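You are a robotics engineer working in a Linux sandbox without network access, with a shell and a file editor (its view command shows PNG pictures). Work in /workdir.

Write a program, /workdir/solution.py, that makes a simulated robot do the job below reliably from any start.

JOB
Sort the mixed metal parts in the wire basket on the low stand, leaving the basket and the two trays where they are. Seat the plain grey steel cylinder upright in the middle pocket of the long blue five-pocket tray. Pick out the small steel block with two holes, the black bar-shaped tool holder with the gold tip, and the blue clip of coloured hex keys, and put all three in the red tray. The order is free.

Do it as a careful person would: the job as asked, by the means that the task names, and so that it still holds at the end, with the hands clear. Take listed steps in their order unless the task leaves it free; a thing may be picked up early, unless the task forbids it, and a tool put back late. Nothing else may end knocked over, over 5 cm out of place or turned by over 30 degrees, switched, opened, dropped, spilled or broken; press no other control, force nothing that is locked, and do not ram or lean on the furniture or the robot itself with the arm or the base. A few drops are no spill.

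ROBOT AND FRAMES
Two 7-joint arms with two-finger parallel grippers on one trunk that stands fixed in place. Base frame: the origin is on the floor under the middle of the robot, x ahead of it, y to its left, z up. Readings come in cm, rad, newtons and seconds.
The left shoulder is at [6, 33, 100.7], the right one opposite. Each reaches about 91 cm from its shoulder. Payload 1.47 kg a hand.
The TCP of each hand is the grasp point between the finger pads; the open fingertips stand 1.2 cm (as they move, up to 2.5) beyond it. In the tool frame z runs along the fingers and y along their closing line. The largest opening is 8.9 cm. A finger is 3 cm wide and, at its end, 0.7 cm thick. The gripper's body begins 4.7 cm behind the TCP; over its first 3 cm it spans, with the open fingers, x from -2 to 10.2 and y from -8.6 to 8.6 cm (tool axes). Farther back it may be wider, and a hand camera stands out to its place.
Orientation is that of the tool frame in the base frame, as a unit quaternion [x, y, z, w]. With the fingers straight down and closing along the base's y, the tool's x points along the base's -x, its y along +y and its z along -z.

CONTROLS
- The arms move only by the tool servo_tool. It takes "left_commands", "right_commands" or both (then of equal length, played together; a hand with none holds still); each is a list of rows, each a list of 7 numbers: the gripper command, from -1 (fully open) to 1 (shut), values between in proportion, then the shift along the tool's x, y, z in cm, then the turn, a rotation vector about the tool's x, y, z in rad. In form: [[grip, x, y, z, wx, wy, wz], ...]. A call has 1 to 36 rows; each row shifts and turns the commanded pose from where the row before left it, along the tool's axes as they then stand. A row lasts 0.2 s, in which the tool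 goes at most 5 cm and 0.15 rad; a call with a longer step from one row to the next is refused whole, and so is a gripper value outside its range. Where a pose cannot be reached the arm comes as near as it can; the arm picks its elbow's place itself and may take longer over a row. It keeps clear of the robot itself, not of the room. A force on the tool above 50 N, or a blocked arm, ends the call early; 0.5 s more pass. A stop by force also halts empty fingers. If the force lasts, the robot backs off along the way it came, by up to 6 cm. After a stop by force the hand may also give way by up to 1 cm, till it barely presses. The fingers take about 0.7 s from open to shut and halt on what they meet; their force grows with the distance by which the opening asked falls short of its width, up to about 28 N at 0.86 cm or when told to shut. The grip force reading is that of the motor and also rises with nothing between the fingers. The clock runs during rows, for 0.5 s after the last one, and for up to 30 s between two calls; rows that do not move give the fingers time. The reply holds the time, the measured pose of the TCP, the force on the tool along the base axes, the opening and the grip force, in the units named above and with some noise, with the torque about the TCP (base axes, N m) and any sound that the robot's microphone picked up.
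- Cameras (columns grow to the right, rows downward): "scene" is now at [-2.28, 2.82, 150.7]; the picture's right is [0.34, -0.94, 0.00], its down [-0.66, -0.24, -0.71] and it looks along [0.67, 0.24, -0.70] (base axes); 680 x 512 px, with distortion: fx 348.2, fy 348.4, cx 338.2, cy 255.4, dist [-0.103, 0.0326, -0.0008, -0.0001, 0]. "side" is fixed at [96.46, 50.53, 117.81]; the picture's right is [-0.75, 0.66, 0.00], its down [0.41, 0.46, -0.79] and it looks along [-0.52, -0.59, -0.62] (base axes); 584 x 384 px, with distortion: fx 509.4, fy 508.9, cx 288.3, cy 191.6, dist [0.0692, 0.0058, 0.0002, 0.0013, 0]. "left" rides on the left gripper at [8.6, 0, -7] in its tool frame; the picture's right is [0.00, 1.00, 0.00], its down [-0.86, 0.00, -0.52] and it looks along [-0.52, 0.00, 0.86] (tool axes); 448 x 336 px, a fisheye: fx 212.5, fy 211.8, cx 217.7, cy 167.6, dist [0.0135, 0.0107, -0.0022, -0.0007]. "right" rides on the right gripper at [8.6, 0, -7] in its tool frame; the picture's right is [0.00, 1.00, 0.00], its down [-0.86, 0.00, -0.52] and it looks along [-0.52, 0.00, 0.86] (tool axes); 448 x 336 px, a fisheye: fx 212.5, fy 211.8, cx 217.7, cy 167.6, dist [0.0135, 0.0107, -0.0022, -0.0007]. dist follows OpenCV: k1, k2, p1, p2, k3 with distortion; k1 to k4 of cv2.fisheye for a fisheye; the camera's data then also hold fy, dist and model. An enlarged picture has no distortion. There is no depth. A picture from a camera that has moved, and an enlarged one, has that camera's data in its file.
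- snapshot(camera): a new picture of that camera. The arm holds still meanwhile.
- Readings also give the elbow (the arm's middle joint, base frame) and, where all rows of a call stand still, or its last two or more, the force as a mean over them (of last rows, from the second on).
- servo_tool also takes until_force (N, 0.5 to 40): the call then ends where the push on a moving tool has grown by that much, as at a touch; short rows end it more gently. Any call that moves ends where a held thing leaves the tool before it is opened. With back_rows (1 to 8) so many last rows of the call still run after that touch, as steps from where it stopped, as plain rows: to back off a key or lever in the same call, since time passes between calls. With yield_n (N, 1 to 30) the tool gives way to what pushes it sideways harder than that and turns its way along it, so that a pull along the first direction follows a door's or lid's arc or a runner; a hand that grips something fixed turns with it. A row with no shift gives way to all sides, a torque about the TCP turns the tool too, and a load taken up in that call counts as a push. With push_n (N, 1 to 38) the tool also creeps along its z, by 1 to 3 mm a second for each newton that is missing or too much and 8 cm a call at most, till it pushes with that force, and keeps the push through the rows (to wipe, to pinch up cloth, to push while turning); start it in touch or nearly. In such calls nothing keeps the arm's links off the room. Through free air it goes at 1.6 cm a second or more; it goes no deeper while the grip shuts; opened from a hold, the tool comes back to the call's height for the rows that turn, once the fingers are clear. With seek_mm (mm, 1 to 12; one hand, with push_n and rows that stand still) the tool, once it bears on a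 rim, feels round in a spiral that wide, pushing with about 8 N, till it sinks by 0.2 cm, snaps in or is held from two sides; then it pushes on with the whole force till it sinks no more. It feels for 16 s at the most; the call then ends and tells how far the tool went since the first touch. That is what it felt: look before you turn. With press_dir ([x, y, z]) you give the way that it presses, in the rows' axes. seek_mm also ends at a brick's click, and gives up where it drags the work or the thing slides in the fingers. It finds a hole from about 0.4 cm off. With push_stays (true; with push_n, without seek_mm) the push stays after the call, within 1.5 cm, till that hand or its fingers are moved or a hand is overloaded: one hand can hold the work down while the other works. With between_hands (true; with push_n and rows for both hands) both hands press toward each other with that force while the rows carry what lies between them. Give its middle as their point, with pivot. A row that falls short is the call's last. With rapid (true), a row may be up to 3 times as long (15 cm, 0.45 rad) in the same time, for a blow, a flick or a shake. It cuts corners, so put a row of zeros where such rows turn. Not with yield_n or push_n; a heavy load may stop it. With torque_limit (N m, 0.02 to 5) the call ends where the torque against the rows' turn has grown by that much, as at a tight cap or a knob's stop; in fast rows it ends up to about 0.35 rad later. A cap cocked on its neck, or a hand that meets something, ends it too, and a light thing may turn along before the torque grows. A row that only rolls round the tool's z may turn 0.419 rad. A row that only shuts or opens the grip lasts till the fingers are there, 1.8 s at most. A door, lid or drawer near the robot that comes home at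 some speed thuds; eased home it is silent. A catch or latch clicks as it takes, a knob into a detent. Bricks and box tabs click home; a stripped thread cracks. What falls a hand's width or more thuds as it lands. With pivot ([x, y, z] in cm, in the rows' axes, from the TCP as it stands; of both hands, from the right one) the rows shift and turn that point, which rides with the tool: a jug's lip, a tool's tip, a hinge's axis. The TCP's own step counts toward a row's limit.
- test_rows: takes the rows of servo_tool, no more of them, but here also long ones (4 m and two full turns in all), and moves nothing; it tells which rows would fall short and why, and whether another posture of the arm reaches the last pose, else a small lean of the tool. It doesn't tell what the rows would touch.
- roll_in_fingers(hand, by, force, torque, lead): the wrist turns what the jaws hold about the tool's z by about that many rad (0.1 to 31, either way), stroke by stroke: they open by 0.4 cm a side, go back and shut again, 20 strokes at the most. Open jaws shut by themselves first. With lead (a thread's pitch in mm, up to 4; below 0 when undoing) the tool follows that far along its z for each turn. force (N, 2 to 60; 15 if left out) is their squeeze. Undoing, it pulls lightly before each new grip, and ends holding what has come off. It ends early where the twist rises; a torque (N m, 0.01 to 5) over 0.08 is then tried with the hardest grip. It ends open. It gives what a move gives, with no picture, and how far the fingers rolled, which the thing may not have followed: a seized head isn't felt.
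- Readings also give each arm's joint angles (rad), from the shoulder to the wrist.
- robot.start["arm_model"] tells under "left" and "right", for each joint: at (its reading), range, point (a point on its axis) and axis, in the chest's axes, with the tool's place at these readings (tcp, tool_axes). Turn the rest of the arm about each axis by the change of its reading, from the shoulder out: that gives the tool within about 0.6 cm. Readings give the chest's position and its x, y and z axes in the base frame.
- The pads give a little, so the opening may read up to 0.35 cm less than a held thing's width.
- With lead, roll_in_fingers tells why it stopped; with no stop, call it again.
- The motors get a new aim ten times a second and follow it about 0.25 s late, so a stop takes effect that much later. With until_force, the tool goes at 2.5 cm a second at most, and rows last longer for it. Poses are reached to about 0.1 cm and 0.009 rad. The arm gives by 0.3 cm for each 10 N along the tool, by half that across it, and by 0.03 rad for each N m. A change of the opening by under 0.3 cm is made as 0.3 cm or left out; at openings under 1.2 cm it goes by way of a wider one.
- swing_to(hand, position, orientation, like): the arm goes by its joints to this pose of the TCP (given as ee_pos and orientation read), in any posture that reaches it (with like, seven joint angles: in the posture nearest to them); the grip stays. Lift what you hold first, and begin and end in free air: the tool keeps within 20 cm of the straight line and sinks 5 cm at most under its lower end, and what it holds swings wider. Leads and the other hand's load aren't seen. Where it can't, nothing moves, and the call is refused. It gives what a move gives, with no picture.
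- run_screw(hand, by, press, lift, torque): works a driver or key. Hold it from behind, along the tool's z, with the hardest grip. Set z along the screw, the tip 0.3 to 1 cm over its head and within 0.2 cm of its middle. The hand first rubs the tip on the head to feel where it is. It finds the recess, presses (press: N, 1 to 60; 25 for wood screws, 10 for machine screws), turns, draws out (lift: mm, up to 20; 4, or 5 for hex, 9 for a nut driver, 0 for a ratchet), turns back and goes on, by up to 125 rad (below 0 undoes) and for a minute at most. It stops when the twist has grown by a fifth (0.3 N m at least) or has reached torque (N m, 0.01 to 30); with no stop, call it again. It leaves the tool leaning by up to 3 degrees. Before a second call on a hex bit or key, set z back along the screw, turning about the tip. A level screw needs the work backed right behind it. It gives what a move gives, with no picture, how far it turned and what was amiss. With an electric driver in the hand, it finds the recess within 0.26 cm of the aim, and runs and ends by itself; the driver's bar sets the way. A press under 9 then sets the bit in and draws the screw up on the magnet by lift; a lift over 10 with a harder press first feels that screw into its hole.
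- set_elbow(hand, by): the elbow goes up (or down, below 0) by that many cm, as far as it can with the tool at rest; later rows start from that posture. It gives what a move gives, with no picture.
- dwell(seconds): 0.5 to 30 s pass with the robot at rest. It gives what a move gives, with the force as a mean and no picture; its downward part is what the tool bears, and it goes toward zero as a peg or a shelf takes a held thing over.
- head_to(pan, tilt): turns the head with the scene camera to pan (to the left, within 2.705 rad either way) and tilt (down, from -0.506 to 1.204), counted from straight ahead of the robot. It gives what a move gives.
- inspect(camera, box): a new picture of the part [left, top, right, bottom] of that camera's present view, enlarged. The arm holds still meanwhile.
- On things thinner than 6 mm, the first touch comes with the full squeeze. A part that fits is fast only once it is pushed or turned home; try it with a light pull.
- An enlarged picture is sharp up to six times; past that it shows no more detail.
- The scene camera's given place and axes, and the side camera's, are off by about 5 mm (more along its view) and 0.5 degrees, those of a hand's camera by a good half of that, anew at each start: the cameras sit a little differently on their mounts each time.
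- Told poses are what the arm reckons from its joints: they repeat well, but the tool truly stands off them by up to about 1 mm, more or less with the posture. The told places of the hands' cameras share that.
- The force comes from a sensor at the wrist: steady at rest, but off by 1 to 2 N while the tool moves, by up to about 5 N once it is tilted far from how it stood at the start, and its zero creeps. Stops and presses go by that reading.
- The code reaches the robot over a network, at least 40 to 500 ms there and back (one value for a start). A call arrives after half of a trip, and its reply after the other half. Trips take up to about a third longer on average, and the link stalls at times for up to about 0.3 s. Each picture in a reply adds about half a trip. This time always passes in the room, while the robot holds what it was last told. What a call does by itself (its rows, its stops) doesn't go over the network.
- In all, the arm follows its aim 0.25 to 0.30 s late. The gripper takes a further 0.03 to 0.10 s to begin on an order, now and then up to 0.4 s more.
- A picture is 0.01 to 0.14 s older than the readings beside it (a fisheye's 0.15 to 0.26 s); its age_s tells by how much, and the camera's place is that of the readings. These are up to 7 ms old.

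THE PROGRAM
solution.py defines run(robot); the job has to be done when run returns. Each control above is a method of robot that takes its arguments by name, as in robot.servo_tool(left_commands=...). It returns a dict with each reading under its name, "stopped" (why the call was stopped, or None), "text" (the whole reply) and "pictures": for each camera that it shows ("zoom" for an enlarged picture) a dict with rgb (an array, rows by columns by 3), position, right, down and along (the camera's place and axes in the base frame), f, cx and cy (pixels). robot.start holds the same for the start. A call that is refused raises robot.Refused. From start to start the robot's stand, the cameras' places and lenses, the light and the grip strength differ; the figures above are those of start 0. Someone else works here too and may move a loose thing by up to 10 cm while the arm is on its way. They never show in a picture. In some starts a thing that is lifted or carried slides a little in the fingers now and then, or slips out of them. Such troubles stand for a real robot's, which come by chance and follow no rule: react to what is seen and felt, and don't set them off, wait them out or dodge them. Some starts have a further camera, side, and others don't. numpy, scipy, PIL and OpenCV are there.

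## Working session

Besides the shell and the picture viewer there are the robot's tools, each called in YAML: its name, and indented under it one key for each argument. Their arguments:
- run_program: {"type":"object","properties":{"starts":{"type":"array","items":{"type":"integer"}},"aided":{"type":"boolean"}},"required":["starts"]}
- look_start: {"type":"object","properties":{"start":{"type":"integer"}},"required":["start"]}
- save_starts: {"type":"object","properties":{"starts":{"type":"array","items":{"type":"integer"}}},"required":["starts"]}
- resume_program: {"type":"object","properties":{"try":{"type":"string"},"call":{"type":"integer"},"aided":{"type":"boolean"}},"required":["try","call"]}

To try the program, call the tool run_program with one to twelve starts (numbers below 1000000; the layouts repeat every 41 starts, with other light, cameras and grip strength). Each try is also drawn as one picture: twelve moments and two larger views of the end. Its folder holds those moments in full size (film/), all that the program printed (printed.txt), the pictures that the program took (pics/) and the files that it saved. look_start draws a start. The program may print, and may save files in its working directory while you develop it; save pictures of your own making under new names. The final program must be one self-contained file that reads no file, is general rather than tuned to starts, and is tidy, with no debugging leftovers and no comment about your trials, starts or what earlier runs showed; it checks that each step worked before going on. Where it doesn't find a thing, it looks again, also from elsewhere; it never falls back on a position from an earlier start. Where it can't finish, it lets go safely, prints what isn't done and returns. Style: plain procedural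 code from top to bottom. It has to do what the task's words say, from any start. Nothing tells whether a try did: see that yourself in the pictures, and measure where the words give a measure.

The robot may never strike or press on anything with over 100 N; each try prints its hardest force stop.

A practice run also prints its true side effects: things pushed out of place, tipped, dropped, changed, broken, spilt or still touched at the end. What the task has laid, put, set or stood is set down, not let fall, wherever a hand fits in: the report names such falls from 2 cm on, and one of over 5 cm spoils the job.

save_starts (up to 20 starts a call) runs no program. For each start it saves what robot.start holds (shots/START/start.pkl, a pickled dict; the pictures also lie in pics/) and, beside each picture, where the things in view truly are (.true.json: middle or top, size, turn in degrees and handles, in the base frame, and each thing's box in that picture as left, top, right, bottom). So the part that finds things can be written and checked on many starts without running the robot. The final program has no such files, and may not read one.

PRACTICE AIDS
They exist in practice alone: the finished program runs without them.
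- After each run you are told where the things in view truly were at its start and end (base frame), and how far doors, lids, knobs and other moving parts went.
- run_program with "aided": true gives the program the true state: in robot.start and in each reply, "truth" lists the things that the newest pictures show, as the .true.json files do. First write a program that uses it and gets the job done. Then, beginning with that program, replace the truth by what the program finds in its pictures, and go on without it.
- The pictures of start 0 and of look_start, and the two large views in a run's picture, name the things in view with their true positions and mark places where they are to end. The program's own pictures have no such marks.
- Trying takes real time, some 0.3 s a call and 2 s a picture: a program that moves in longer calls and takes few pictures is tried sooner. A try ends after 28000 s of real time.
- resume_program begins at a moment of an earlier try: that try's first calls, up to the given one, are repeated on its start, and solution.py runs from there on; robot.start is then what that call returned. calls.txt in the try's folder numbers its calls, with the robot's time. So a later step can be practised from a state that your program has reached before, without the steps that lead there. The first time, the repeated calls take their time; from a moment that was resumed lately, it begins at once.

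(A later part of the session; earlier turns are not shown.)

```bash
cd /workdir; python3 -c "
import pickle,cv2,numpy as np
ims=[]
for s in (1,2,3,5):
    d=pickle.load(open(f'shots/{s}/start.pkl','rb'))
    ims.append(cv2.resize(d['pictures']['scene']['rgb'],(680,512)))
cv2.imwrite('tmp/a.png',np.vstack([np.hstack(ims[:2]),np.hstack(ims[2:])])[:,:,::-1])
d=pickle.load(open(f'shots/0/start.pkl','rb'))
cv2.imwrite('tmp/b.png',cv2.resize(d['pictures']['side']['rgb'][140:,:470],None,fx=3,fy=3,interpolation=cv2.INTER_CUBIC)[:,:,::-1])
ims=[]
for s in (1,2,3,5,7,8):
    d=pickle.load(open(f'shots/{s}/start.pkl','rb'))
    ims.append(d['pictures']['left']['rgb'])
    ims.append(d['pictures']['right']['rgb'])
cv2.imwrite('tmp/c.png',np.vstack([np.hstack(ims[i:i+4]) for i in (0,4,8)])[:,:,::-1])
"
```

```text
(no output)
```

View /workdir/tmp/a.png

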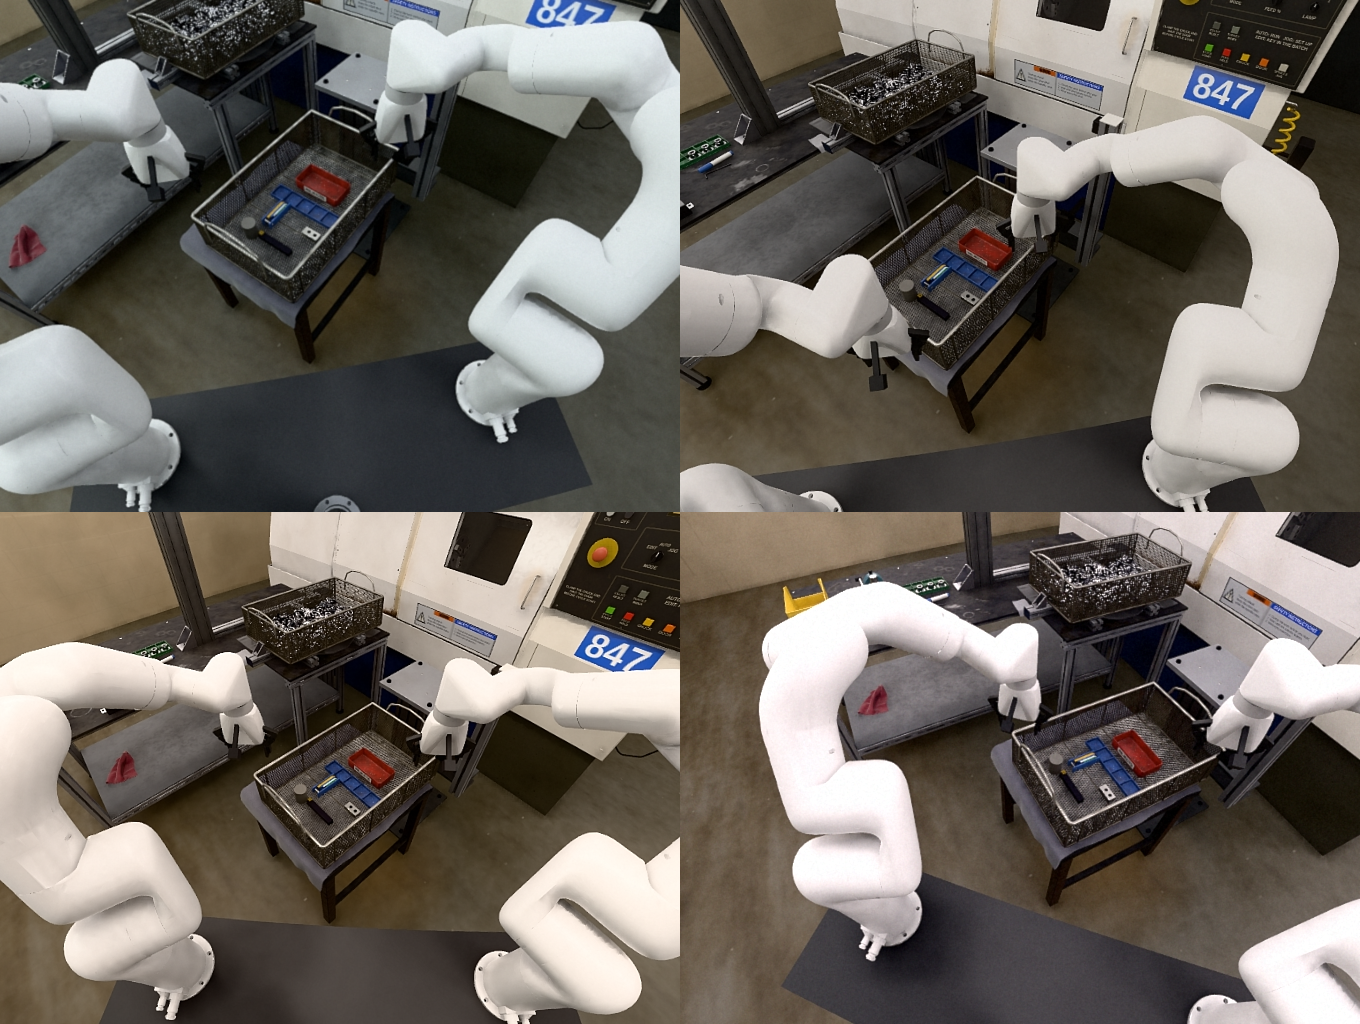

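View /workdir/tmp/b.png

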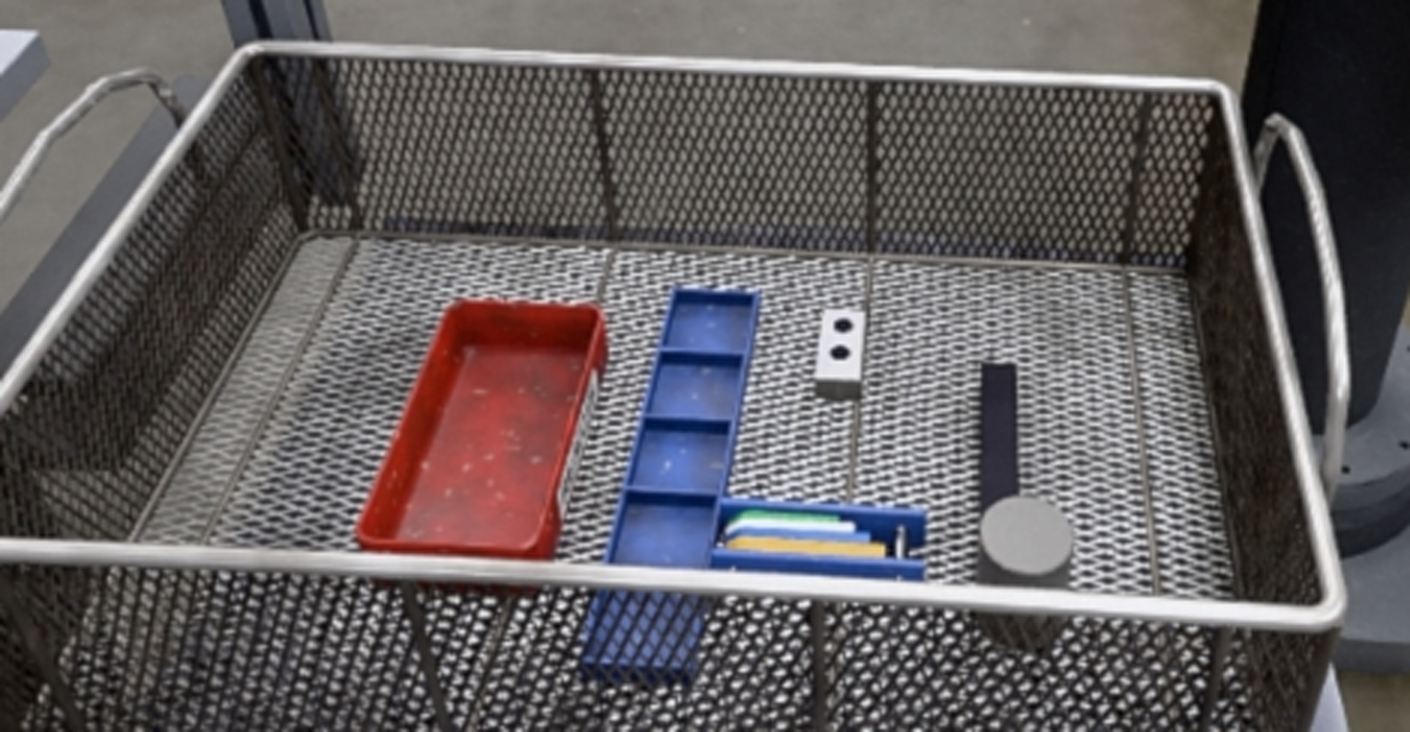

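View /workdir/tmp/c.png

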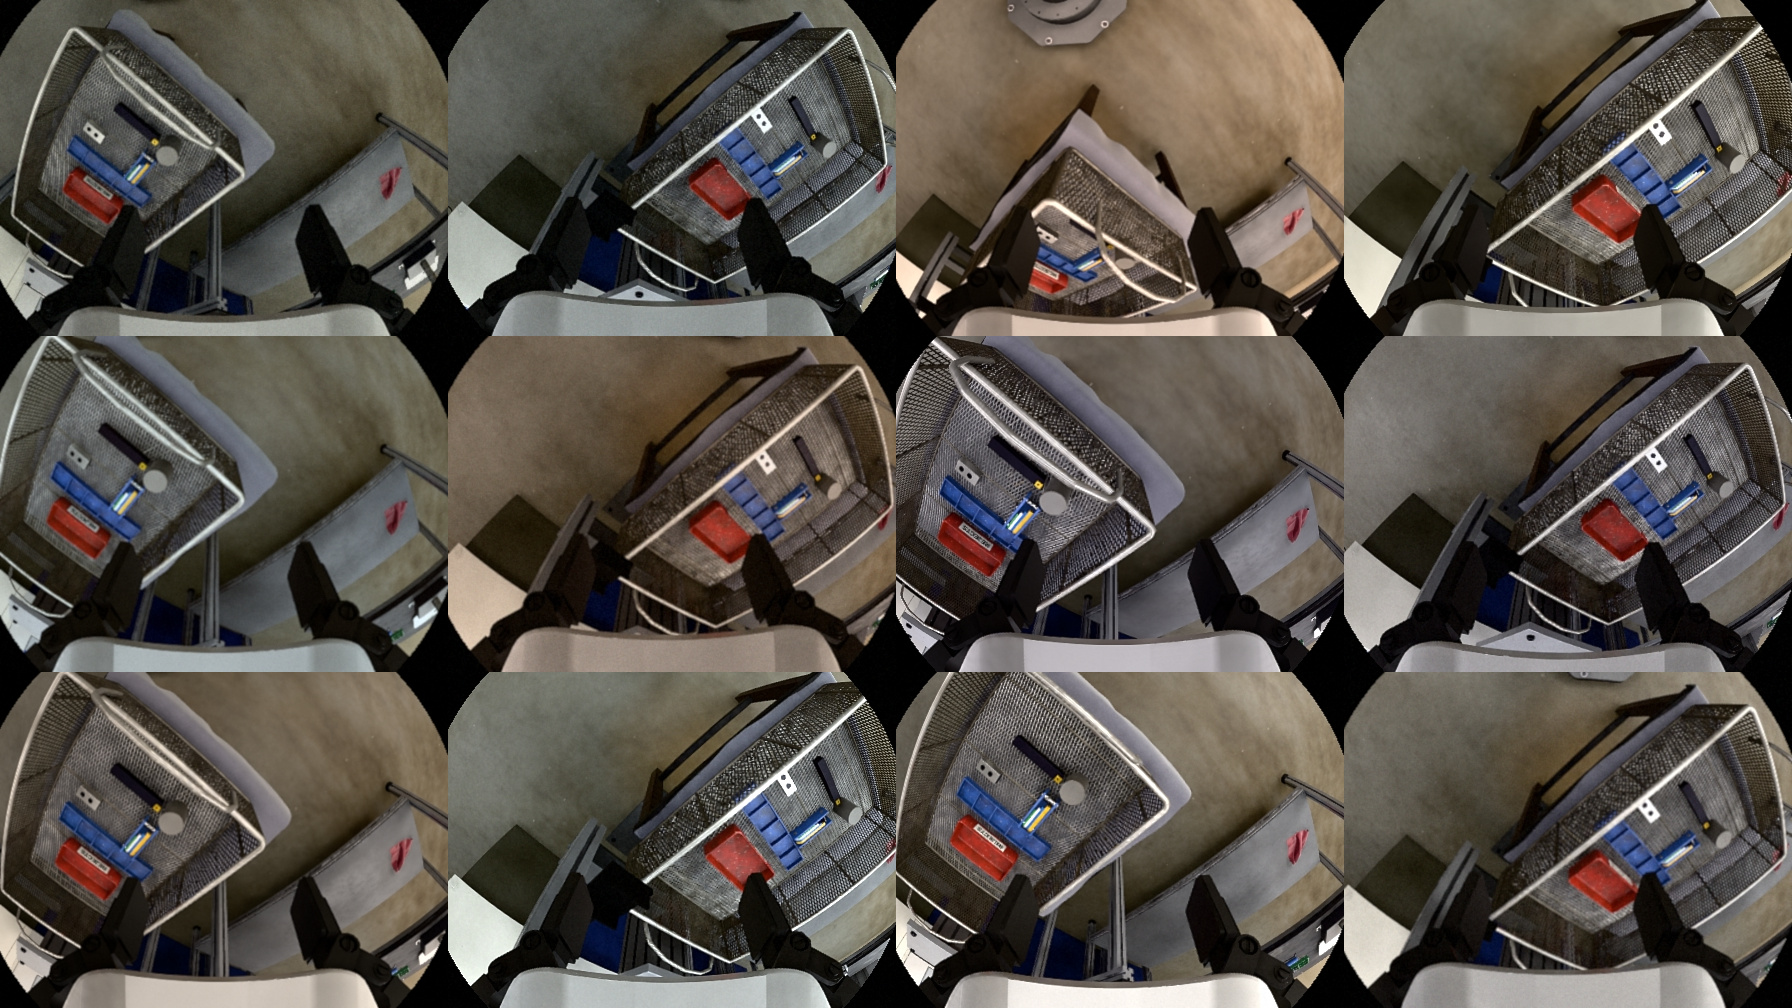

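```bash
cd /workdir
cat > dev/common.py <<'E'
import numpy as np, cv2, pickle
from scipy.spatial.transform import Rotation as Rot
def project(cam, P):
    P=np.asarray(P,float); d=P-cam['position']
    x=d@cam['right']; y=d@cam['down']; z=d@cam['along']
    k=cam.get('dist'); m=cam.get('model')
    if m=='fisheye':
        r=np.hypot(x,y)+1e-12; t=np.arctan2(r,z); t2=t*t
        s=t*(1+t2*(k[0]+t2*(k[1]+t2*(k[2]+t2*k[3]))))/r
        a,b=x*s,y*s
    else:
        a,b=x/z,y/z
        if k is not None:
            r2=a*a+b*b; g=1+r2*(k[0]+r2*(k[1]+r2*k[4]))
            a,b=a*g+2*k[2]*a*b+k[3]*(r2+2*a*a), b*g+k[2]*(r2+2*b*b)+2*k[3]*a*b
    return np.stack([cam['cx']+cam['f']*a, cam['cy']+cam.get('fy',cam['f'])*b],-1)
def ray(cam, px):
    px=np.asarray(px,float)
    a=(px[...,0]-cam['cx'])/cam['f']; b=(px[...,1]-cam['cy'])/cam.get('fy',cam['f'])
    k=cam.get('dist'); m=cam.get('model')
    if m=='fisheye':
        rd=np.hypot(a,b)+1e-12; t=rd.copy()
        for _ in range(8):
            t2=t*t; t=rd/(1+t2*(k[0]+t2*(k[1]+t2*(k[2]+t2*k[3]))))
        x,y,z=a/rd*np.sin(t),b/rd*np.sin(t),np.cos(t)
    else:
        x,y=a.copy(),b.copy()
        if k is not None:
            for _ in range(10):
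                r2=x*x+y*y; g=1+r2*(k[0]+r2*(k[1]+r2*k[4]))
                x,y=(a-2*k[2]*x*y-k[3]*(r2+2*x*x))/g,(b-k[2]*(r2+2*y*y)-2*k[3]*x*y)/g
        z=np.ones_like(x)
    d=x[...,None]*cam['right']+y[...,None]*cam['down']+z[...,None]*cam['along']
    return d/np.linalg.norm(d,axis=-1,keepdims=True)
def onplane(cam,px,z):
    d=ray(cam,px); t=(z-cam['position'][2])/d[...,2]
    return cam['position']+d*t[...,None]
def tool_R(az,tilt,roll=0.0):
    """fingers lean toward heading az by tilt; camera on the far side; roll about vertical-ish tool z"""
    h=np.array([np.cos(az),np.sin(az),0]); up=np.array([0,0,1.])
    z=h*np.sin(tilt)-up*np.cos(tilt); x=h*np.cos(tilt)+up*np.sin(tilt)
    R=np.stack([x,np.cross(z,x),z],1)
    return R@Rot.from_rotvec([0,0,roll]).as_matrix()
def pose(r,h):
    return np.array(r[h+'_ee_pos'],float),Rot.from_quat(r[h+'_orientation']).as_matrix()
def rows_to(p0,R0,p1,R1,grip,step=3.0,turn=0.12):
    rv=Rot.from_matrix(R0.T@R1).as_rotvec()
    n=int(max(1,np.ceil(np.linalg.norm(p1-p0)/step),np.ceil(np.linalg.norm(rv)/turn)))
    rows=[];R=R0
    for i in range(n):
        rows.append([grip,*(R.T@(p1-p0)/n),*(rv/n)]); R=R@Rot.from_rotvec(rv/n).as_matrix()
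    return [[float(x) for x in r] for r in rows]
def brief(r,h):
    return f"t={r['time']} {h} p={r[h+'_ee_pos']} q={r[h+'_orientation']} F={r[h+'_force']} w={r[h+'_width']} gf={r[h+'_gripper_force']} j={r[h+'_joint angles']} stop={r['stopped']}"
E
cat > dev/e1.py <<'E'
def run(robot):
    r=robot.start
    def go(h,p,R,grip=-1):
        nonlocal r
        p0,R0=pose(r,h); rows=rows_to(p0,R0,np.array(p,float),R,grip)
        for i in range(0,len(rows),36):
            r=robot.servo_tool(**{h+'_commands':rows[i:i+36]})
        print(brief(r,h), list(r.get('pictures',{})))
    for h in('left','right'):
        p,R=pose(r,h); go(h,[p[0],p[1],92],R)
    print(r['text'])
    go('left',[40,38,92],pose(r,'left')[1])
    go('right',[40,-33,92],pose(r,'right')[1])
    r=robot.head_to(pan=0.0,tilt=0.9); print(r['text'])
    cam=r['pictures']['scene']
    def zoom(c,cam,P,hw,hh=None):
        hh=hh or hw*0.75
        x,y=project(cam,P)
        z=robot.inspect(camera=c,box=[int(x-hw),int(y-hh),int(x+hw),int(y+hh)])
        print(z['text']); print({k:(v if k!='rgb' else v.shape) for k,v in z['pictures']['zoom'].items()})
    zoom('scene',cam,[74,3,60],125)
    zoom('scene',cam,[72,6,55],60)
    zoom('scene',cam,[72,6,55],60,60)
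    side=robot.snapshot(camera='side')['pictures']['side']
    z=robot.swing_to(hand='right',position=[62,-3,80],orientation=list(Rot.from_matrix(tool_R(np.radians(45),np.radians(25))).as_quat()))
    r=z; print(z['text'])
    s=robot.snapshot(camera='right'); hc=s['pictures']['right']
    robot.snapshot(camera='side'); robot.snapshot(camera='scene')
    for P in ([75,2.7,55],[82,-4.2,56],[73.3,12.3,56],[63.4,2.3,55],[63,15,55]):
        zoom('right',hc,P,70)
    zoom('scene',cam,[58,-7,92],110)
    for t in (0,10,20,25,30,35,40):
        p0,R0=pose(r,'right')
        R1=tool_R(np.radians(22),np.radians(t))
        rows=rows_to(p0,R0,np.array([66,-8,55.5]),R1,-1,step=100,turn=10)
        d=R1.T@np.array([np.cos(.39),np.sin(.39),0])
        rows+=[[-1,*map(float,d*0.5),0,0,0]]*30
        print(t,robot.test_rows(right_commands=rows)['text'])
E
cat dev/common.py dev/e1.py > solution.py
```

```text
(no output)
```

run_program:
  starts: [2]

```text
start 2: the program crashed; ended at 9 s after 5 calls; force stops 0; side effects: none; picture: runs/003_start2/film.png
truly, at the start (base frame, cm): steel blank middle [67.7, 20.7, 56.8], turned 135.0 degrees; blue tray third pocket top [75.0, 2.7, 54.2], turned -135.0 degrees; spare chuck jaw middle [63.4, 2.3, 54.7], turned 135.0 degrees; reject tray middle [82.0, -4.2, 55.8], turned -135.0 degrees; turning tool holder middle [62.1, 13.7, 55.0], turned 135.0 degrees; hex key set middle [73.3, 12.3, 55.2], turned 135.0 degrees; bright parts basket middle [74.0, 3.1, 64.1], turned 135.0 degrees; pocket tray middle [75.0, 2.7, 54.6], turned -135.0 degrees; stand mat middle [71.8, 9.9, 52.7], its own corners [[109.8, 5.3, 53.1], [69.7, 44.7, 48.4], [36.8, 11.5, 47.6], [76.1, -27.8, 53.1]], 96% lying open
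truly, at the end (base frame, cm): steel blank middle [67.7, 20.7, 56.8], turned 135.0 degrees; blue tray third pocket top [75.0, 2.7, 54.2], turned -135.0 degrees; spare chuck jaw middle [63.4, 2.3, 54.7], turned 135.0 degrees; reject tray middle [82.0, -4.2, 55.8], turned -135.0 degrees; turning tool holder middle [62.1, 13.7, 55.0], turned 135.0 degrees; hex key set middle [73.3, 12.3, 55.2], turned 135.0 degrees
91.96] q=[0.0, 1.0, 0.0, 0.001] F=[0.0, -0.2, -0.2] w=8.87 gf=0.1 j=[0.78, -0.469, -0.286, 2.613, -0.154, 0.984, -2.532] stop=None []
t=3.2 right p=[59.68, -15.18, 92.0] q=[0.0, 1.0, 0.0, 0.0] F=[-0.2, 0.2, -0.2] w=8.87 gf=0.1 j=[-0.417, 0.522, 0.902, 1.695, -0.443, 1.143, -2.532] stop=None []
time: 3.2
left_ee_pos: [34.73, 18.12, 91.97]
left_orientation: [0.0, 1.0, 0.0, 0.0]
left_force: [0.0, -0.3, 0.0]
left_ft_torque: [0.04, 0.01, 0.0]
left_width: 8.87
left_gripper_force: 0.1
left_joint angles: [0.78, -0.468, -0.288, 2.611, -0.154, 0.986, -2.534]
left_elbow: [0.9, 40.21, 129.11]
right_ee_pos: [59.68, -15.18, 92.0]
right_orientation: [0.0, 1.0, 0.0, 0.0]
right_force: [-0.2, 0.2, -0.2]
right_ft_torque: [-0.03, -0.05, 0.0]
right_width: 8.87
right_gripper_force: 0.1
right_joint angles: [-0.417, 0.522, 0.902, 1.695, -0.443, 1.143, -2.532]
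right_elbow: [23.6, -36.29, 124.5]
right joints allow a turn about the tool's z of: [5.934, -0.873]
chest position: [0.0, -0.0, 100.7]
chest axes: [[1.0, 0.0, 0.0], [0.0, 1.0, 0.0], [0.0, 0.0, 1.0]]
head pan, tilt: [-0.157, 0.86]
t=5.3 left p=[40.03, 37.99, 91.92] q=[0.0, 1.0, -0.001, 0.0] F=[-0.3, 0.1, 0.1] w=8.87 gf=0.0 j=[0.559, -0.469, -0.667, 2.539, -0.335, 1.009, -3.011] stop=None []
t=8.0 right p=[39.93, -33.01, 91.92] q=[0.0, 1.0, 0.0, 0.0] F=[-0.1, -0.1, 0.1] w=8.87 gf=0.1 j=[0.218, -0.396, -0.209, 2.566, -0.096, 0.965, -3.061] stop=None []
time: 9.3
left_ee_pos: [40.02, 37.94, 91.95]
left_orientation: [0.0, 1.0, 0.0, 0.001]
left_force: [0.0, 0.0, 0.1]
left_ft_torque: [0.01, 0.01, 0.01]
left_width: 8.87
left_gripper_force: 0.1
left_joint angles: [0.559, -0.473, -0.663, 2.541, -0.337, 1.009, -3.007]
left_elbow: [-0.51, 40.89, 128.69]
right_ee_pos: [39.96, -33.0, 91.93]
right_orientation: [0.0, 1.0, 0.0, 0.0]
right_force: [-0.1, -0.3, 0.3]
right_ft_torque: [0.05, -0.01, 0.0]
right_width: 8.87
right_gripper_force: 0.1
right_joint angles: [0.218, -0.394, -0.208, 2.564, -0.096, 0.967, -3.061]
right_elbow: [-0.11, -35.49, 129.69]
chest position: [0.0, -0.0, 100.7]
chest axes: [[1.0, 0.0, 0.0], [0.0, 1.0, 0.0], [0.0, 0.0, 1.0]]
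head pan, tilt: [-0.002, 0.902]
Traceback (most recent call last):
  File "solution.py", line 69, in run
    cam=r['pictures']['scene']
        ~~~~~~~~~~~~~^^^^^^^^^
KeyError: 'scene'
```

```bash
cd /workdir; sed -i "s/    r=robot.head_to(pan=0.0,tilt=0.9); print(r\['text'\])/    robot.head_to(pan=0.0,tilt=0.9); r=robot.snapshot(camera='scene'); print(r['text'], list(r))/; s/^    print(r\['text'\])$//" dev/e1.py; cat dev/common.py dev/e1.py > solution.py
```

```text
(no output)
```

run_program:
  starts: [2]

```text
start 2: the program ran to its end; ended at 17 s after 27 calls; force stops 0; side effects: none; picture: runs/004_start2/film.png
truly, at the start (base frame, cm): steel blank middle [67.7, 20.7, 56.8], turned 135.0 degrees; blue tray third pocket top [75.0, 2.7, 54.2], turned -135.0 degrees; spare chuck jaw middle [63.4, 2.3, 54.7], turned 135.0 degrees; reject tray middle [82.0, -4.2, 55.8], turned -135.0 degrees; turning tool holder middle [62.1, 13.7, 55.0], turned 135.0 degrees; hex key set middle [73.3, 12.3, 55.2], turned 135.0 degrees; bright parts basket middle [74.0, 3.1, 64.1], turned 135.0 degrees; pocket tray middle [75.0, 2.7, 54.6], turned -135.0 degrees; stand mat middle [71.8, 9.9, 52.7], its own corners [[109.8, 5.3, 53.1], [69.7, 44.7, 48.4], [36.8, 11.5, 47.6], [76.1, -27.8, 53.1]], 96% lying open
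truly, at the end (base frame, cm): steel blank middle [67.7, 20.7, 56.8], turned 135.0 degrees; blue tray third pocket top [75.0, 2.7, 54.2], turned -135.0 degrees; spare chuck jaw middle [63.4, 2.3, 54.7], turned 135.0 degrees; reject tray middle [82.0, -4.2, 55.8], turned -135.0 degrees; turning tool holder middle [62.1, 13.7, 55.0], turned 135.0 degrees; hex key set middle [73.3, 12.3, 55.2], turned 135.0 degrees; bright parts basket middle [74.0, 3.1, 64.1], turned 135.0 degrees; pocket tray middle [75.0, 2.7, 54.6], turned -135.0 degrees; stand mat middle [71.8, 9.9, 52.7], its own corners [[109.8, 5.3, 53.1], [69.7, 44.7, 48.4], [36.8, 11.5, 47.6], [76.1, -27.8, 53.1]], 96% lying open
mes; it has an f, cx and cy of its own
{'position': array([65.43,  0.49, 90.05]), 'right': array([ 0.7064, -0.7078,  0.0019]), 'down': array([-0.7034, -0.7017,  0.1132]), 'along': array([-0.0787, -0.0814, -0.9936]), 'f': 525.2, 'cx': 285.5, 'cy': 553.8, 'age_s': 0.173, 'rgb': (448, 448, 3)}
2.93 times; it has an f, cx and cy of its own
{'position': array([65.43,  0.49, 90.05]), 'right': array([ 0.7064, -0.7078,  0.0019]), 'down': array([-0.7034, -0.7017,  0.1132]), 'along': array([-0.0787, -0.0815, -0.9936]), 'f': 623.6, 'cx': 284.4, 'cy': 300.9, 'age_s': 0.179, 'rgb': (448, 448, 3)}
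2.37 times; it has an f, cx and cy of its own
{'position': array([65.43,  0.49, 90.05]), 'right': array([ 0.7064, -0.7078,  0.0019]), 'down': array([-0.7034, -0.7017,  0.1132]), 'along': array([-0.0788, -0.0815, -0.9936]), 'f': 503.8, 'cx': 449.6, 'cy': 449.7, 'age_s': 0.163, 'rgb': (448, 448, 3)}
3.02 times; it has an f, cx and cy of its own
{'position': array([-2.4300e+00, -1.0000e-02,  1.4973e+02]), 'right': array([-5.e-04, -1.e+00,  0.e+00]), 'down': array([-7.834e-01,  4.000e-04, -6.216e-01]), 'along': array([ 6.216e-01, -3.000e-04, -7.834e-01]), 'f': 1123.5, 'cx': 243.2, 'cy': 417.7, 'age_s': 0.044, 'rgb': (513, 680, 3)}
0 right hand would fall short: row 10, 11, 12, 13, 14, 15, 16, 17, 18, 19, 20, 21, 22, 23, 24, 25, 26, 27, 28, 29, 30, 31 (row 10: the arm is stretched; short by 0.4 cm and 0.0 rad; no clear posture reaches the last pose from here)
10 right hand would fall short: row 17, 18, 19, 20, 21, 22, 23, 24, 25, 26, 27, 28, 29, 30, 31 (row 17: the arm is stretched; short by 0.3 cm and 0.0 rad; no clear posture reaches the last pose from here)
20 right hand would fall short: row 23, 24, 25, 26, 27, 28, 29, 30, 31 (row 23: the arm is stretched; short by 0.5 cm and 0.0 rad; no clear posture reaches the last pose from here)
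25 right hand would fall short: row 25, 26, 27, 28, 29, 30, 31 (row 25: the arm is stretched; short by 0.3 cm and 0.0 rad; no clear posture reaches the last pose from here)
30 right hand would fall short: row 27, 28, 29, 30, 31 (row 27: the arm is stretched; short by 0.5 cm and 0.0 rad; no clear posture reaches the last pose from here)
35 right hand would fall short: row 28, 29, 30, 31 (row 28: the arm is stretched; short by 0.5 cm and 0.0 rad; no clear posture reaches the last pose from here)
40 right hand would fall short: row 29, 30, 31 (row 29: the arm is stretched; short by 0.5 cm and 0.0 rad; no clear posture reaches the last pose from here)
```

```bash
cd /workdir; ls runs/004_start2 runs/004_start2/pics runs/004_start2/film; cat runs/004_start2/calls.txt | cut -c1-200; grep -v '^left_\|^chest' runs/004_start2/printed.txt | cut -c1-330 | sed -n 14,45p
```

```text
runs/004_start2:
calls.txt
film
film.png
pics
printed.txt
solution.py

runs/004_start2/film:
00_0s.png
01_0s.png
02_5s.png
03_5s.png
04_5s.png
05_10s.png
06_10s.png
07_14s.png
08_14s.png
09_14s.png
10_17s.png
11_17s.png

runs/004_start2/pics:
000_left.json
000_left.png
000_right.json
000_right.png
000_scene.json
000_scene.png
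000_side.json
000_side.png
007_scene.json
007_scene.png
008_zoom.json
008_zoom.png
009_zoom.json
009_zoom.png
010_zoom.json
010_zoom.png
011_side.json
011_side.png
013_right.json
013_right.png
014_side.json
014_side.png
015_scene.json
015_scene.png
016_zoom.json
016_zoom.png
017_zoom.json
017_zoom.png
018_zoom.json
018_zoom.png
019_zoom.json
019_zoom.png
020_zoom.json
020_zoom.png
021_zoom.json
021_zoom.png
1 1.6 s servo_tool
2 3.1 s servo_tool
3 5.4 s servo_tool
4 8.1 s servo_tool
5 9.4 s head_to
6 9.5 s snapshot
7 9.8 s inspect
8 10.0 s inspect
9 10.2 s inspect
10 10.5 s snapshot
11 13.8 s swing_to
12 13.9 s snapshot
13 14.2 s snapshot
14 14.4 s snapshot
15 14.7 s inspect
16 14.9 s inspect
17 15.1 s inspect
18 15.4 s inspect
19 15.6 s inspect
20 15.9 s inspect
21 16.1 s test_rows
22 16.4 s test_rows
23 16.5 s test_rows
24 16.7 s test_rows
25 16.9 s test_rows
26 17.0 s test_rows
27 17.2 s test_rows
right_orientation: [0.903, 0.373, 0.198, -0.082]
right_force: [0.1, -0.3, 0.3]
right_ft_torque: [0.04, 0.02, 0.02]
right_width: 8.87
right_gripper_force: 0.1
right_joint angles: [0.848, 0.618, -0.379, 1.871, 0.894, 0.387, -0.991]
right_elbow: [21.3, -18.6, 121.8]
head pan, tilt: [0.0, 0.901]
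2.66 times; it has an f, cx and cy of its own
{'position': array([65.42,  0.49, 90.05]), 'right': array([ 0.7064, -0.7078,  0.0019]), 'down': array([-0.7034, -0.7017,  0.1131]), 'along': array([-0.0788, -0.0813, -0.9936]), 'f': 564.6, 'cx': 120.2, 'cy': 457.4, 'age_s': 0.182, 'rgb': (448, 448, 3)}
2.18 times; it has an f, cx and cy of its own
{'position': array([65.42,  0.49, 90.05]), 'right': array([ 0.7064, -0.7078,  0.0019]), 'down': array([-0.7034, -0.7017,  0.1131]), 'along': array([-0.0787, -0.0814, -0.9936]), 'f': 463.7, 'cx': -38.0, 'cy': 438.4, 'age_s': 0.189, 'rgb': (448, 448, 3)}
2.47 times; it has an f, cx and cy of its own
{'position': array([65.43,  0.49, 90.05]), 'right': array([ 0.7064, -0.7078,  0.0019]), 'down': array([-0.7034, -0.7017,  0.1132]), 'along': array([-0.0787, -0.0814, -0.9936]), 'f': 525.2, 'cx': 285.5, 'cy': 553.8, 'age_s': 0.173, 'rgb': (448, 448, 3)}
2.93 times; it has an f, cx and cy of its own
{'position': array([65.43,  0.49, 90.05]), 'right': array([ 0.7064, -0.7078,  0.0019]), 'down': array([-0.7034, -0.7017,  0.1132]), 'along': array([-0.0787, -0.0815, -0.9936]), 'f': 623.6, 'cx': 284.4, 'cy': 300.9, 'age_s': 0.179, 'rgb': (448, 448, 3)}
2.37 times; it has an f, cx and cy of its own
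{'position': array([65.43,  0.49, 90.05]), 'right': array([ 0.7064, -0.7078,  0.0019]), 'down': array([-0.7034, -0.7017,  0.1132]), 'along': array([-0.0788, -0.0815, -0.9936]), 'f': 503.8, 'cx': 449.6, 'cy': 449.7, 'age_s': 0.163, 'rgb': (448, 448, 3)}
3.02 times; it has an f, cx and cy of its own
{'position': array([-2.4300e+00, -1.0000e-02,  1.4973e+02]), 'right': array([-5.e-04, -1.e+00,  0.e+00]), 'down': array([-7.834e-01,  4.000e-04, -6.216e-01]), 'along': array([ 6.216e-01, -3.000e-04, -7.834e-01]), 'f': 1123.5, 'cx': 243.2, 'cy': 417.7, 'age_s': 0.044, 'rgb': (513, 680, 3)}
0 right hand would fall short: row 10, 11, 12, 13, 14, 15, 16, 17, 18, 19, 20, 21, 22, 23, 24, 25, 26, 27, 28, 29, 30, 31 (row 10: the arm is stretched; short by 0.4 cm and 0.0 rad; no clear posture reaches the last pose from here)
10 right hand would fall short: row 17, 18, 19, 20, 21, 22, 23, 24, 25, 26, 27, 28, 29, 30, 31 (row 17: the arm is stretched; short by 0.3 cm and 0.0 rad; no clear posture reaches the last pose from here)
20 right hand would fall short: row 23, 24, 25, 26, 27, 28, 29, 30, 31 (row 23: the arm is stretched; short by 0.5 cm and 0.0 rad; no clear posture reaches the last pose from here)
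25 right hand would fall short: row 25, 26, 27, 28, 29, 30, 31 (row 25: the arm is stretched; short by 0.3 cm and 0.0 rad; no clear posture reaches the last pose from here)
30 right hand would fall short: row 27, 28, 29, 30, 31 (row 27: the arm is stretched; short by 0.5 cm and 0.0 rad; no clear posture reaches the last pose from here)
35 right hand would fall short: row 28, 29, 30, 31 (row 28: the arm is stretched; short by 0.5 cm and 0.0 rad; no clear posture reaches the last pose from here)
40 right hand would fall short: row 29, 30, 31 (row 29: the arm is stretched; short by 0.5 cm and 0.0 rad; no clear posture reaches the last pose from here)
```

View /workdir/runs/004_start2/film.png

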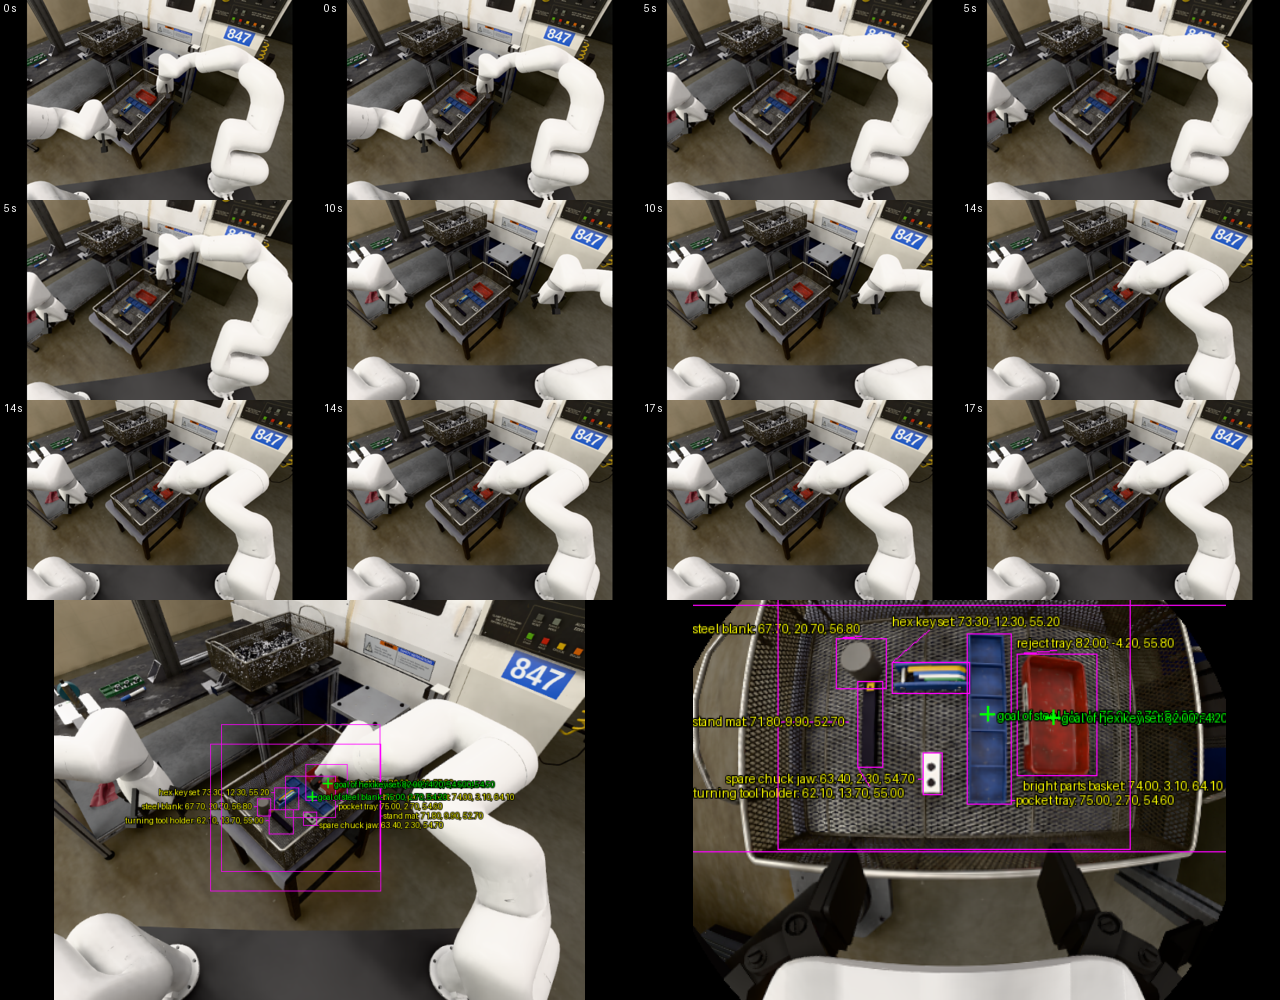

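```bash
cd /workdir; cat > dev/mont.py <<'E'
import sys,cv2,numpy as np
def mont(files,out,cols=3,h=None):
    ims=[cv2.imread(f) if isinstance(f,str) else f for f in files]
    if h: ims=[cv2.resize(i,(int(i.shape[1]*h/i.shape[0]),h),interpolation=cv2.INTER_AREA if h<i.shape[0] else cv2.INTER_CUBIC) for i in ims]
    H=max(i.shape[0] for i in ims);W=max(i.shape[1] for i in ims)
    rows=(len(ims)+cols-1)//cols; o=np.zeros((H*rows,W*cols,3),np.uint8)
    for k,i in enumerate(ims): o[k//cols*H:k//cols*H+i.shape[0],k%cols*W:k%cols*W+i.shape[1]]=i
    cv2.imwrite(out,o)
if __name__=='__main__':
    mont(sys.argv[4:],sys.argv[1],int(sys.argv[2]),int(sys.argv[3]) or None)
E
P=runs/004_start2/pics; python3 dev/mont.py tmp/a.png 2 0 $P/008_zoom.png $P/009_zoom.png $P/021_zoom.png $P/014_side.png;  python3 dev/mont.py tmp/b.png 3 0 $P/013_right.png $P/01[6-9]_zoom.png $P/020_zoom.png; cat $P/0{08,09,10}_zoom.json
```

```text
{"position": [-2.43, -0.01, 149.73], "right": [-0.0005, -1.0, 0.0], "down": [-0.7834, 0.0004, -0.6216], "along": [0.6216, -0.0003, -0.7834], "f": 992.6, "cx": 368.2, "cy": 293.1, "age_s": 0.05}{"position": [-2.43, -0.01, 149.73], "right": [-0.0005, -1.0, 0.0], "down": [-0.7834, 0.0004, -0.6216], "along": [0.6216, -0.0003, -0.7834], "f": 2098.3, "cx": 449.2, "cy": 247.3, "age_s": 0.047}{"position": [-2.43, -0.01, 149.73], "right": [-0.0005, -1.0, 0.0], "down": [-0.7834, 0.0004, -0.6216], "along": [0.6216, -0.0003, -0.7834], "f": 1580.1, "cx": 422.4, "cy": 249.4, "age_s": 0.03}
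```

View /workdir/tmp/a.png

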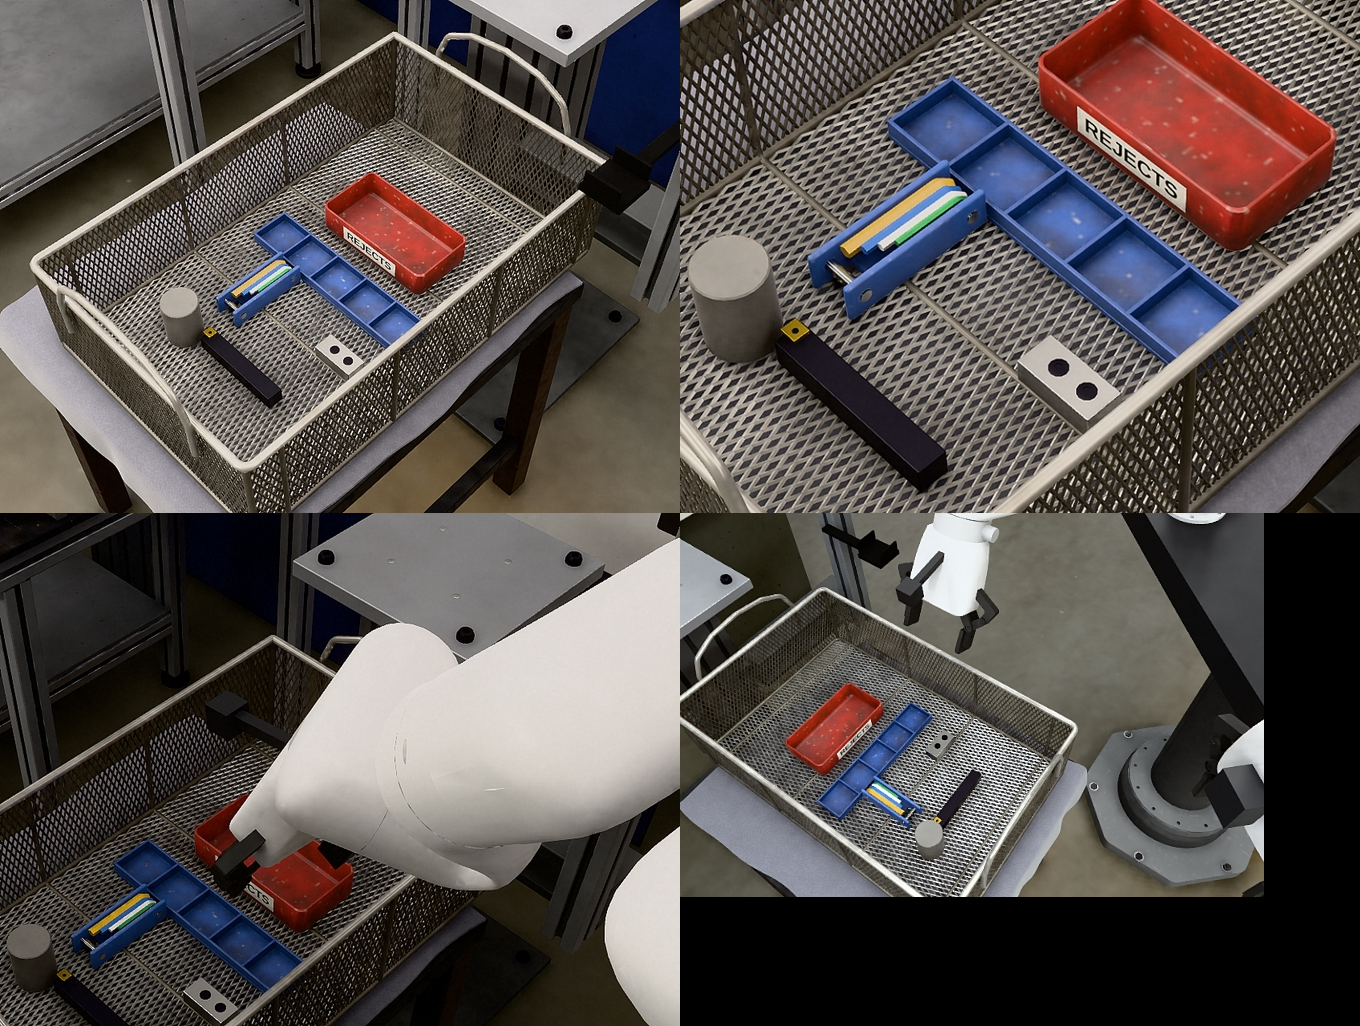

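View /workdir/tmp/b.png

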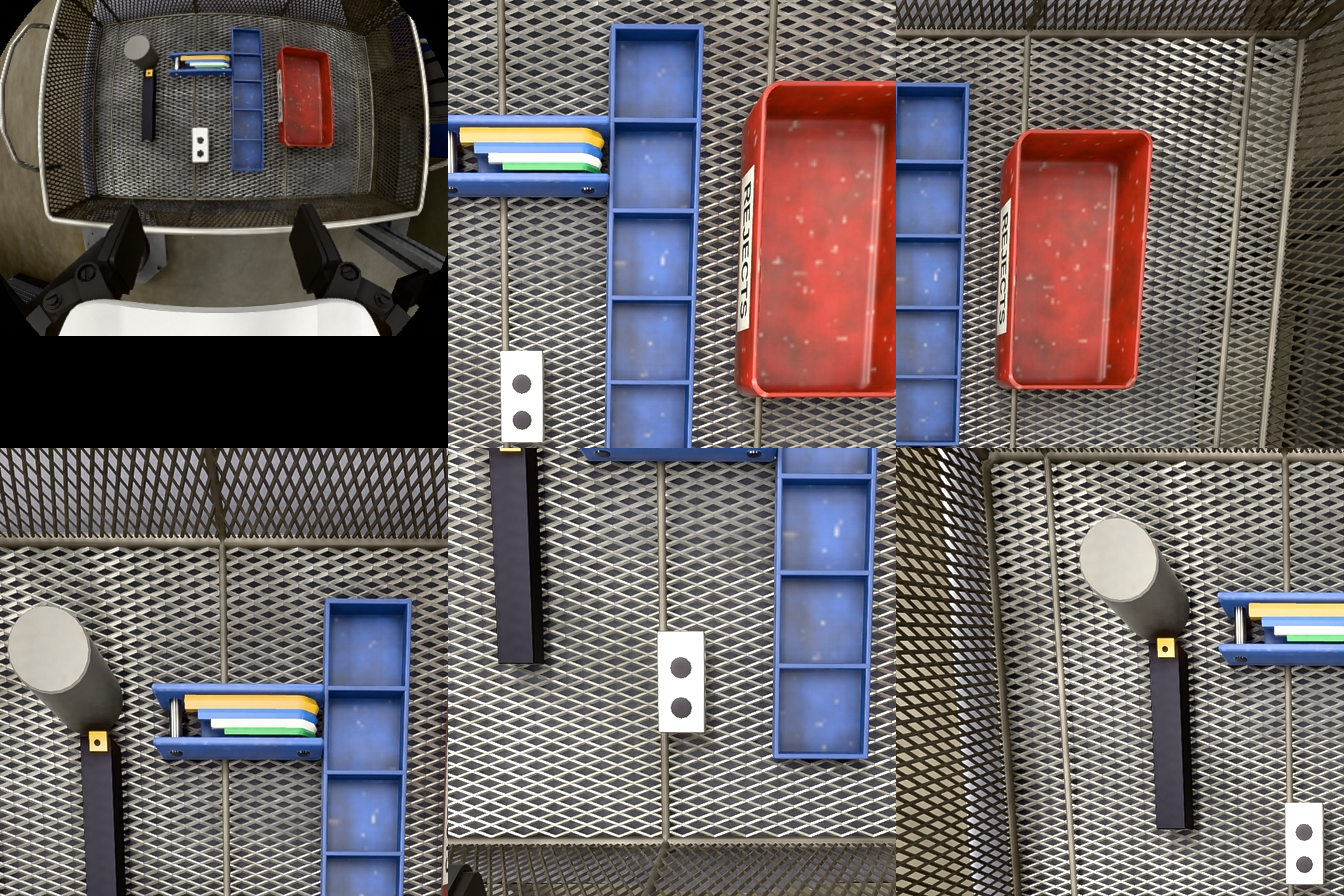

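```bash
cd /workdir
cat > dev/e2.py <<'E'
def run(robot):
    r=robot.start; log=[]
    def go(h,p,R,grip=-1):
        nonlocal r
        p0,R0=pose(r,h); rows=rows_to(p0,R0,np.array(p,float),R,grip)
        if len(rows)<4: rows+=[[grip,0,0,0,0,0,0]]*4
        for i in range(0,len(rows),36):
            r=robot.servo_tool(**{h+'_commands':rows[i:i+36]})
        print(brief(r,h))
    for h in('left','right'):
        p,R=pose(r,h); go(h,[p[0],p[1],92],R)
    go('left',[40,38,92],pose(r,'left')[1])
    go('right',[45,-20,92],pose(r,'right')[1])
    robot.head_to(pan=0.0,tilt=0.9)
    side=robot.start['pictures']['side']
    def zoom(c,cam,P,hw,hh=None,tag=''):
        hh=hh or hw*0.75
        x,y=project(cam,P); H,W=cam['rgb'].shape[:2]
        x=np.clip(x,hw,W-hw);y=np.clip(y,hh,H-hh)
        z=robot.inspect(camera=c,box=[int(x-hw),int(y-hh),int(x+hw),int(y+hh)])
        log.append((tag,z['pictures']['zoom'],{k:v for k,v in r.items() if k!='pictures'}))
    zoom('side',side,[74,3,60],220,150,'basket')
    P=np.array([62,5,79.])
    d=P-side['position']; d/=np.linalg.norm(d)
    z=np.array([0,0,-1.]); z-=d*(z@d); z/=np.linalg.norm(z)
    R=np.stack([-d,np.cross(z,-d),z],1)
    r=robot.swing_to(hand='right',position=list(P),orientation=list(Rot.from_matrix(R).as_quat()))
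    for roll in (0,np.pi/2):
        for g in (-1,-0.25,0.25,1):
            if roll and g in(-0.25,): continue
            R1=R@Rot.from_rotvec([0,0,roll]).as_matrix()
            go('right',P,R1,g)
            zoom('side',side,P-R[:,2]*6,110,80,f'{roll}_{g}')
        zoom('side',side,P-R[:,2]*14,200,140,f'{roll}_wide')
    pickle.dump(log,open('log.pkl','wb'))
E
cat dev/common.py dev/e2.py > solution.py
```

```text
(no output)
```

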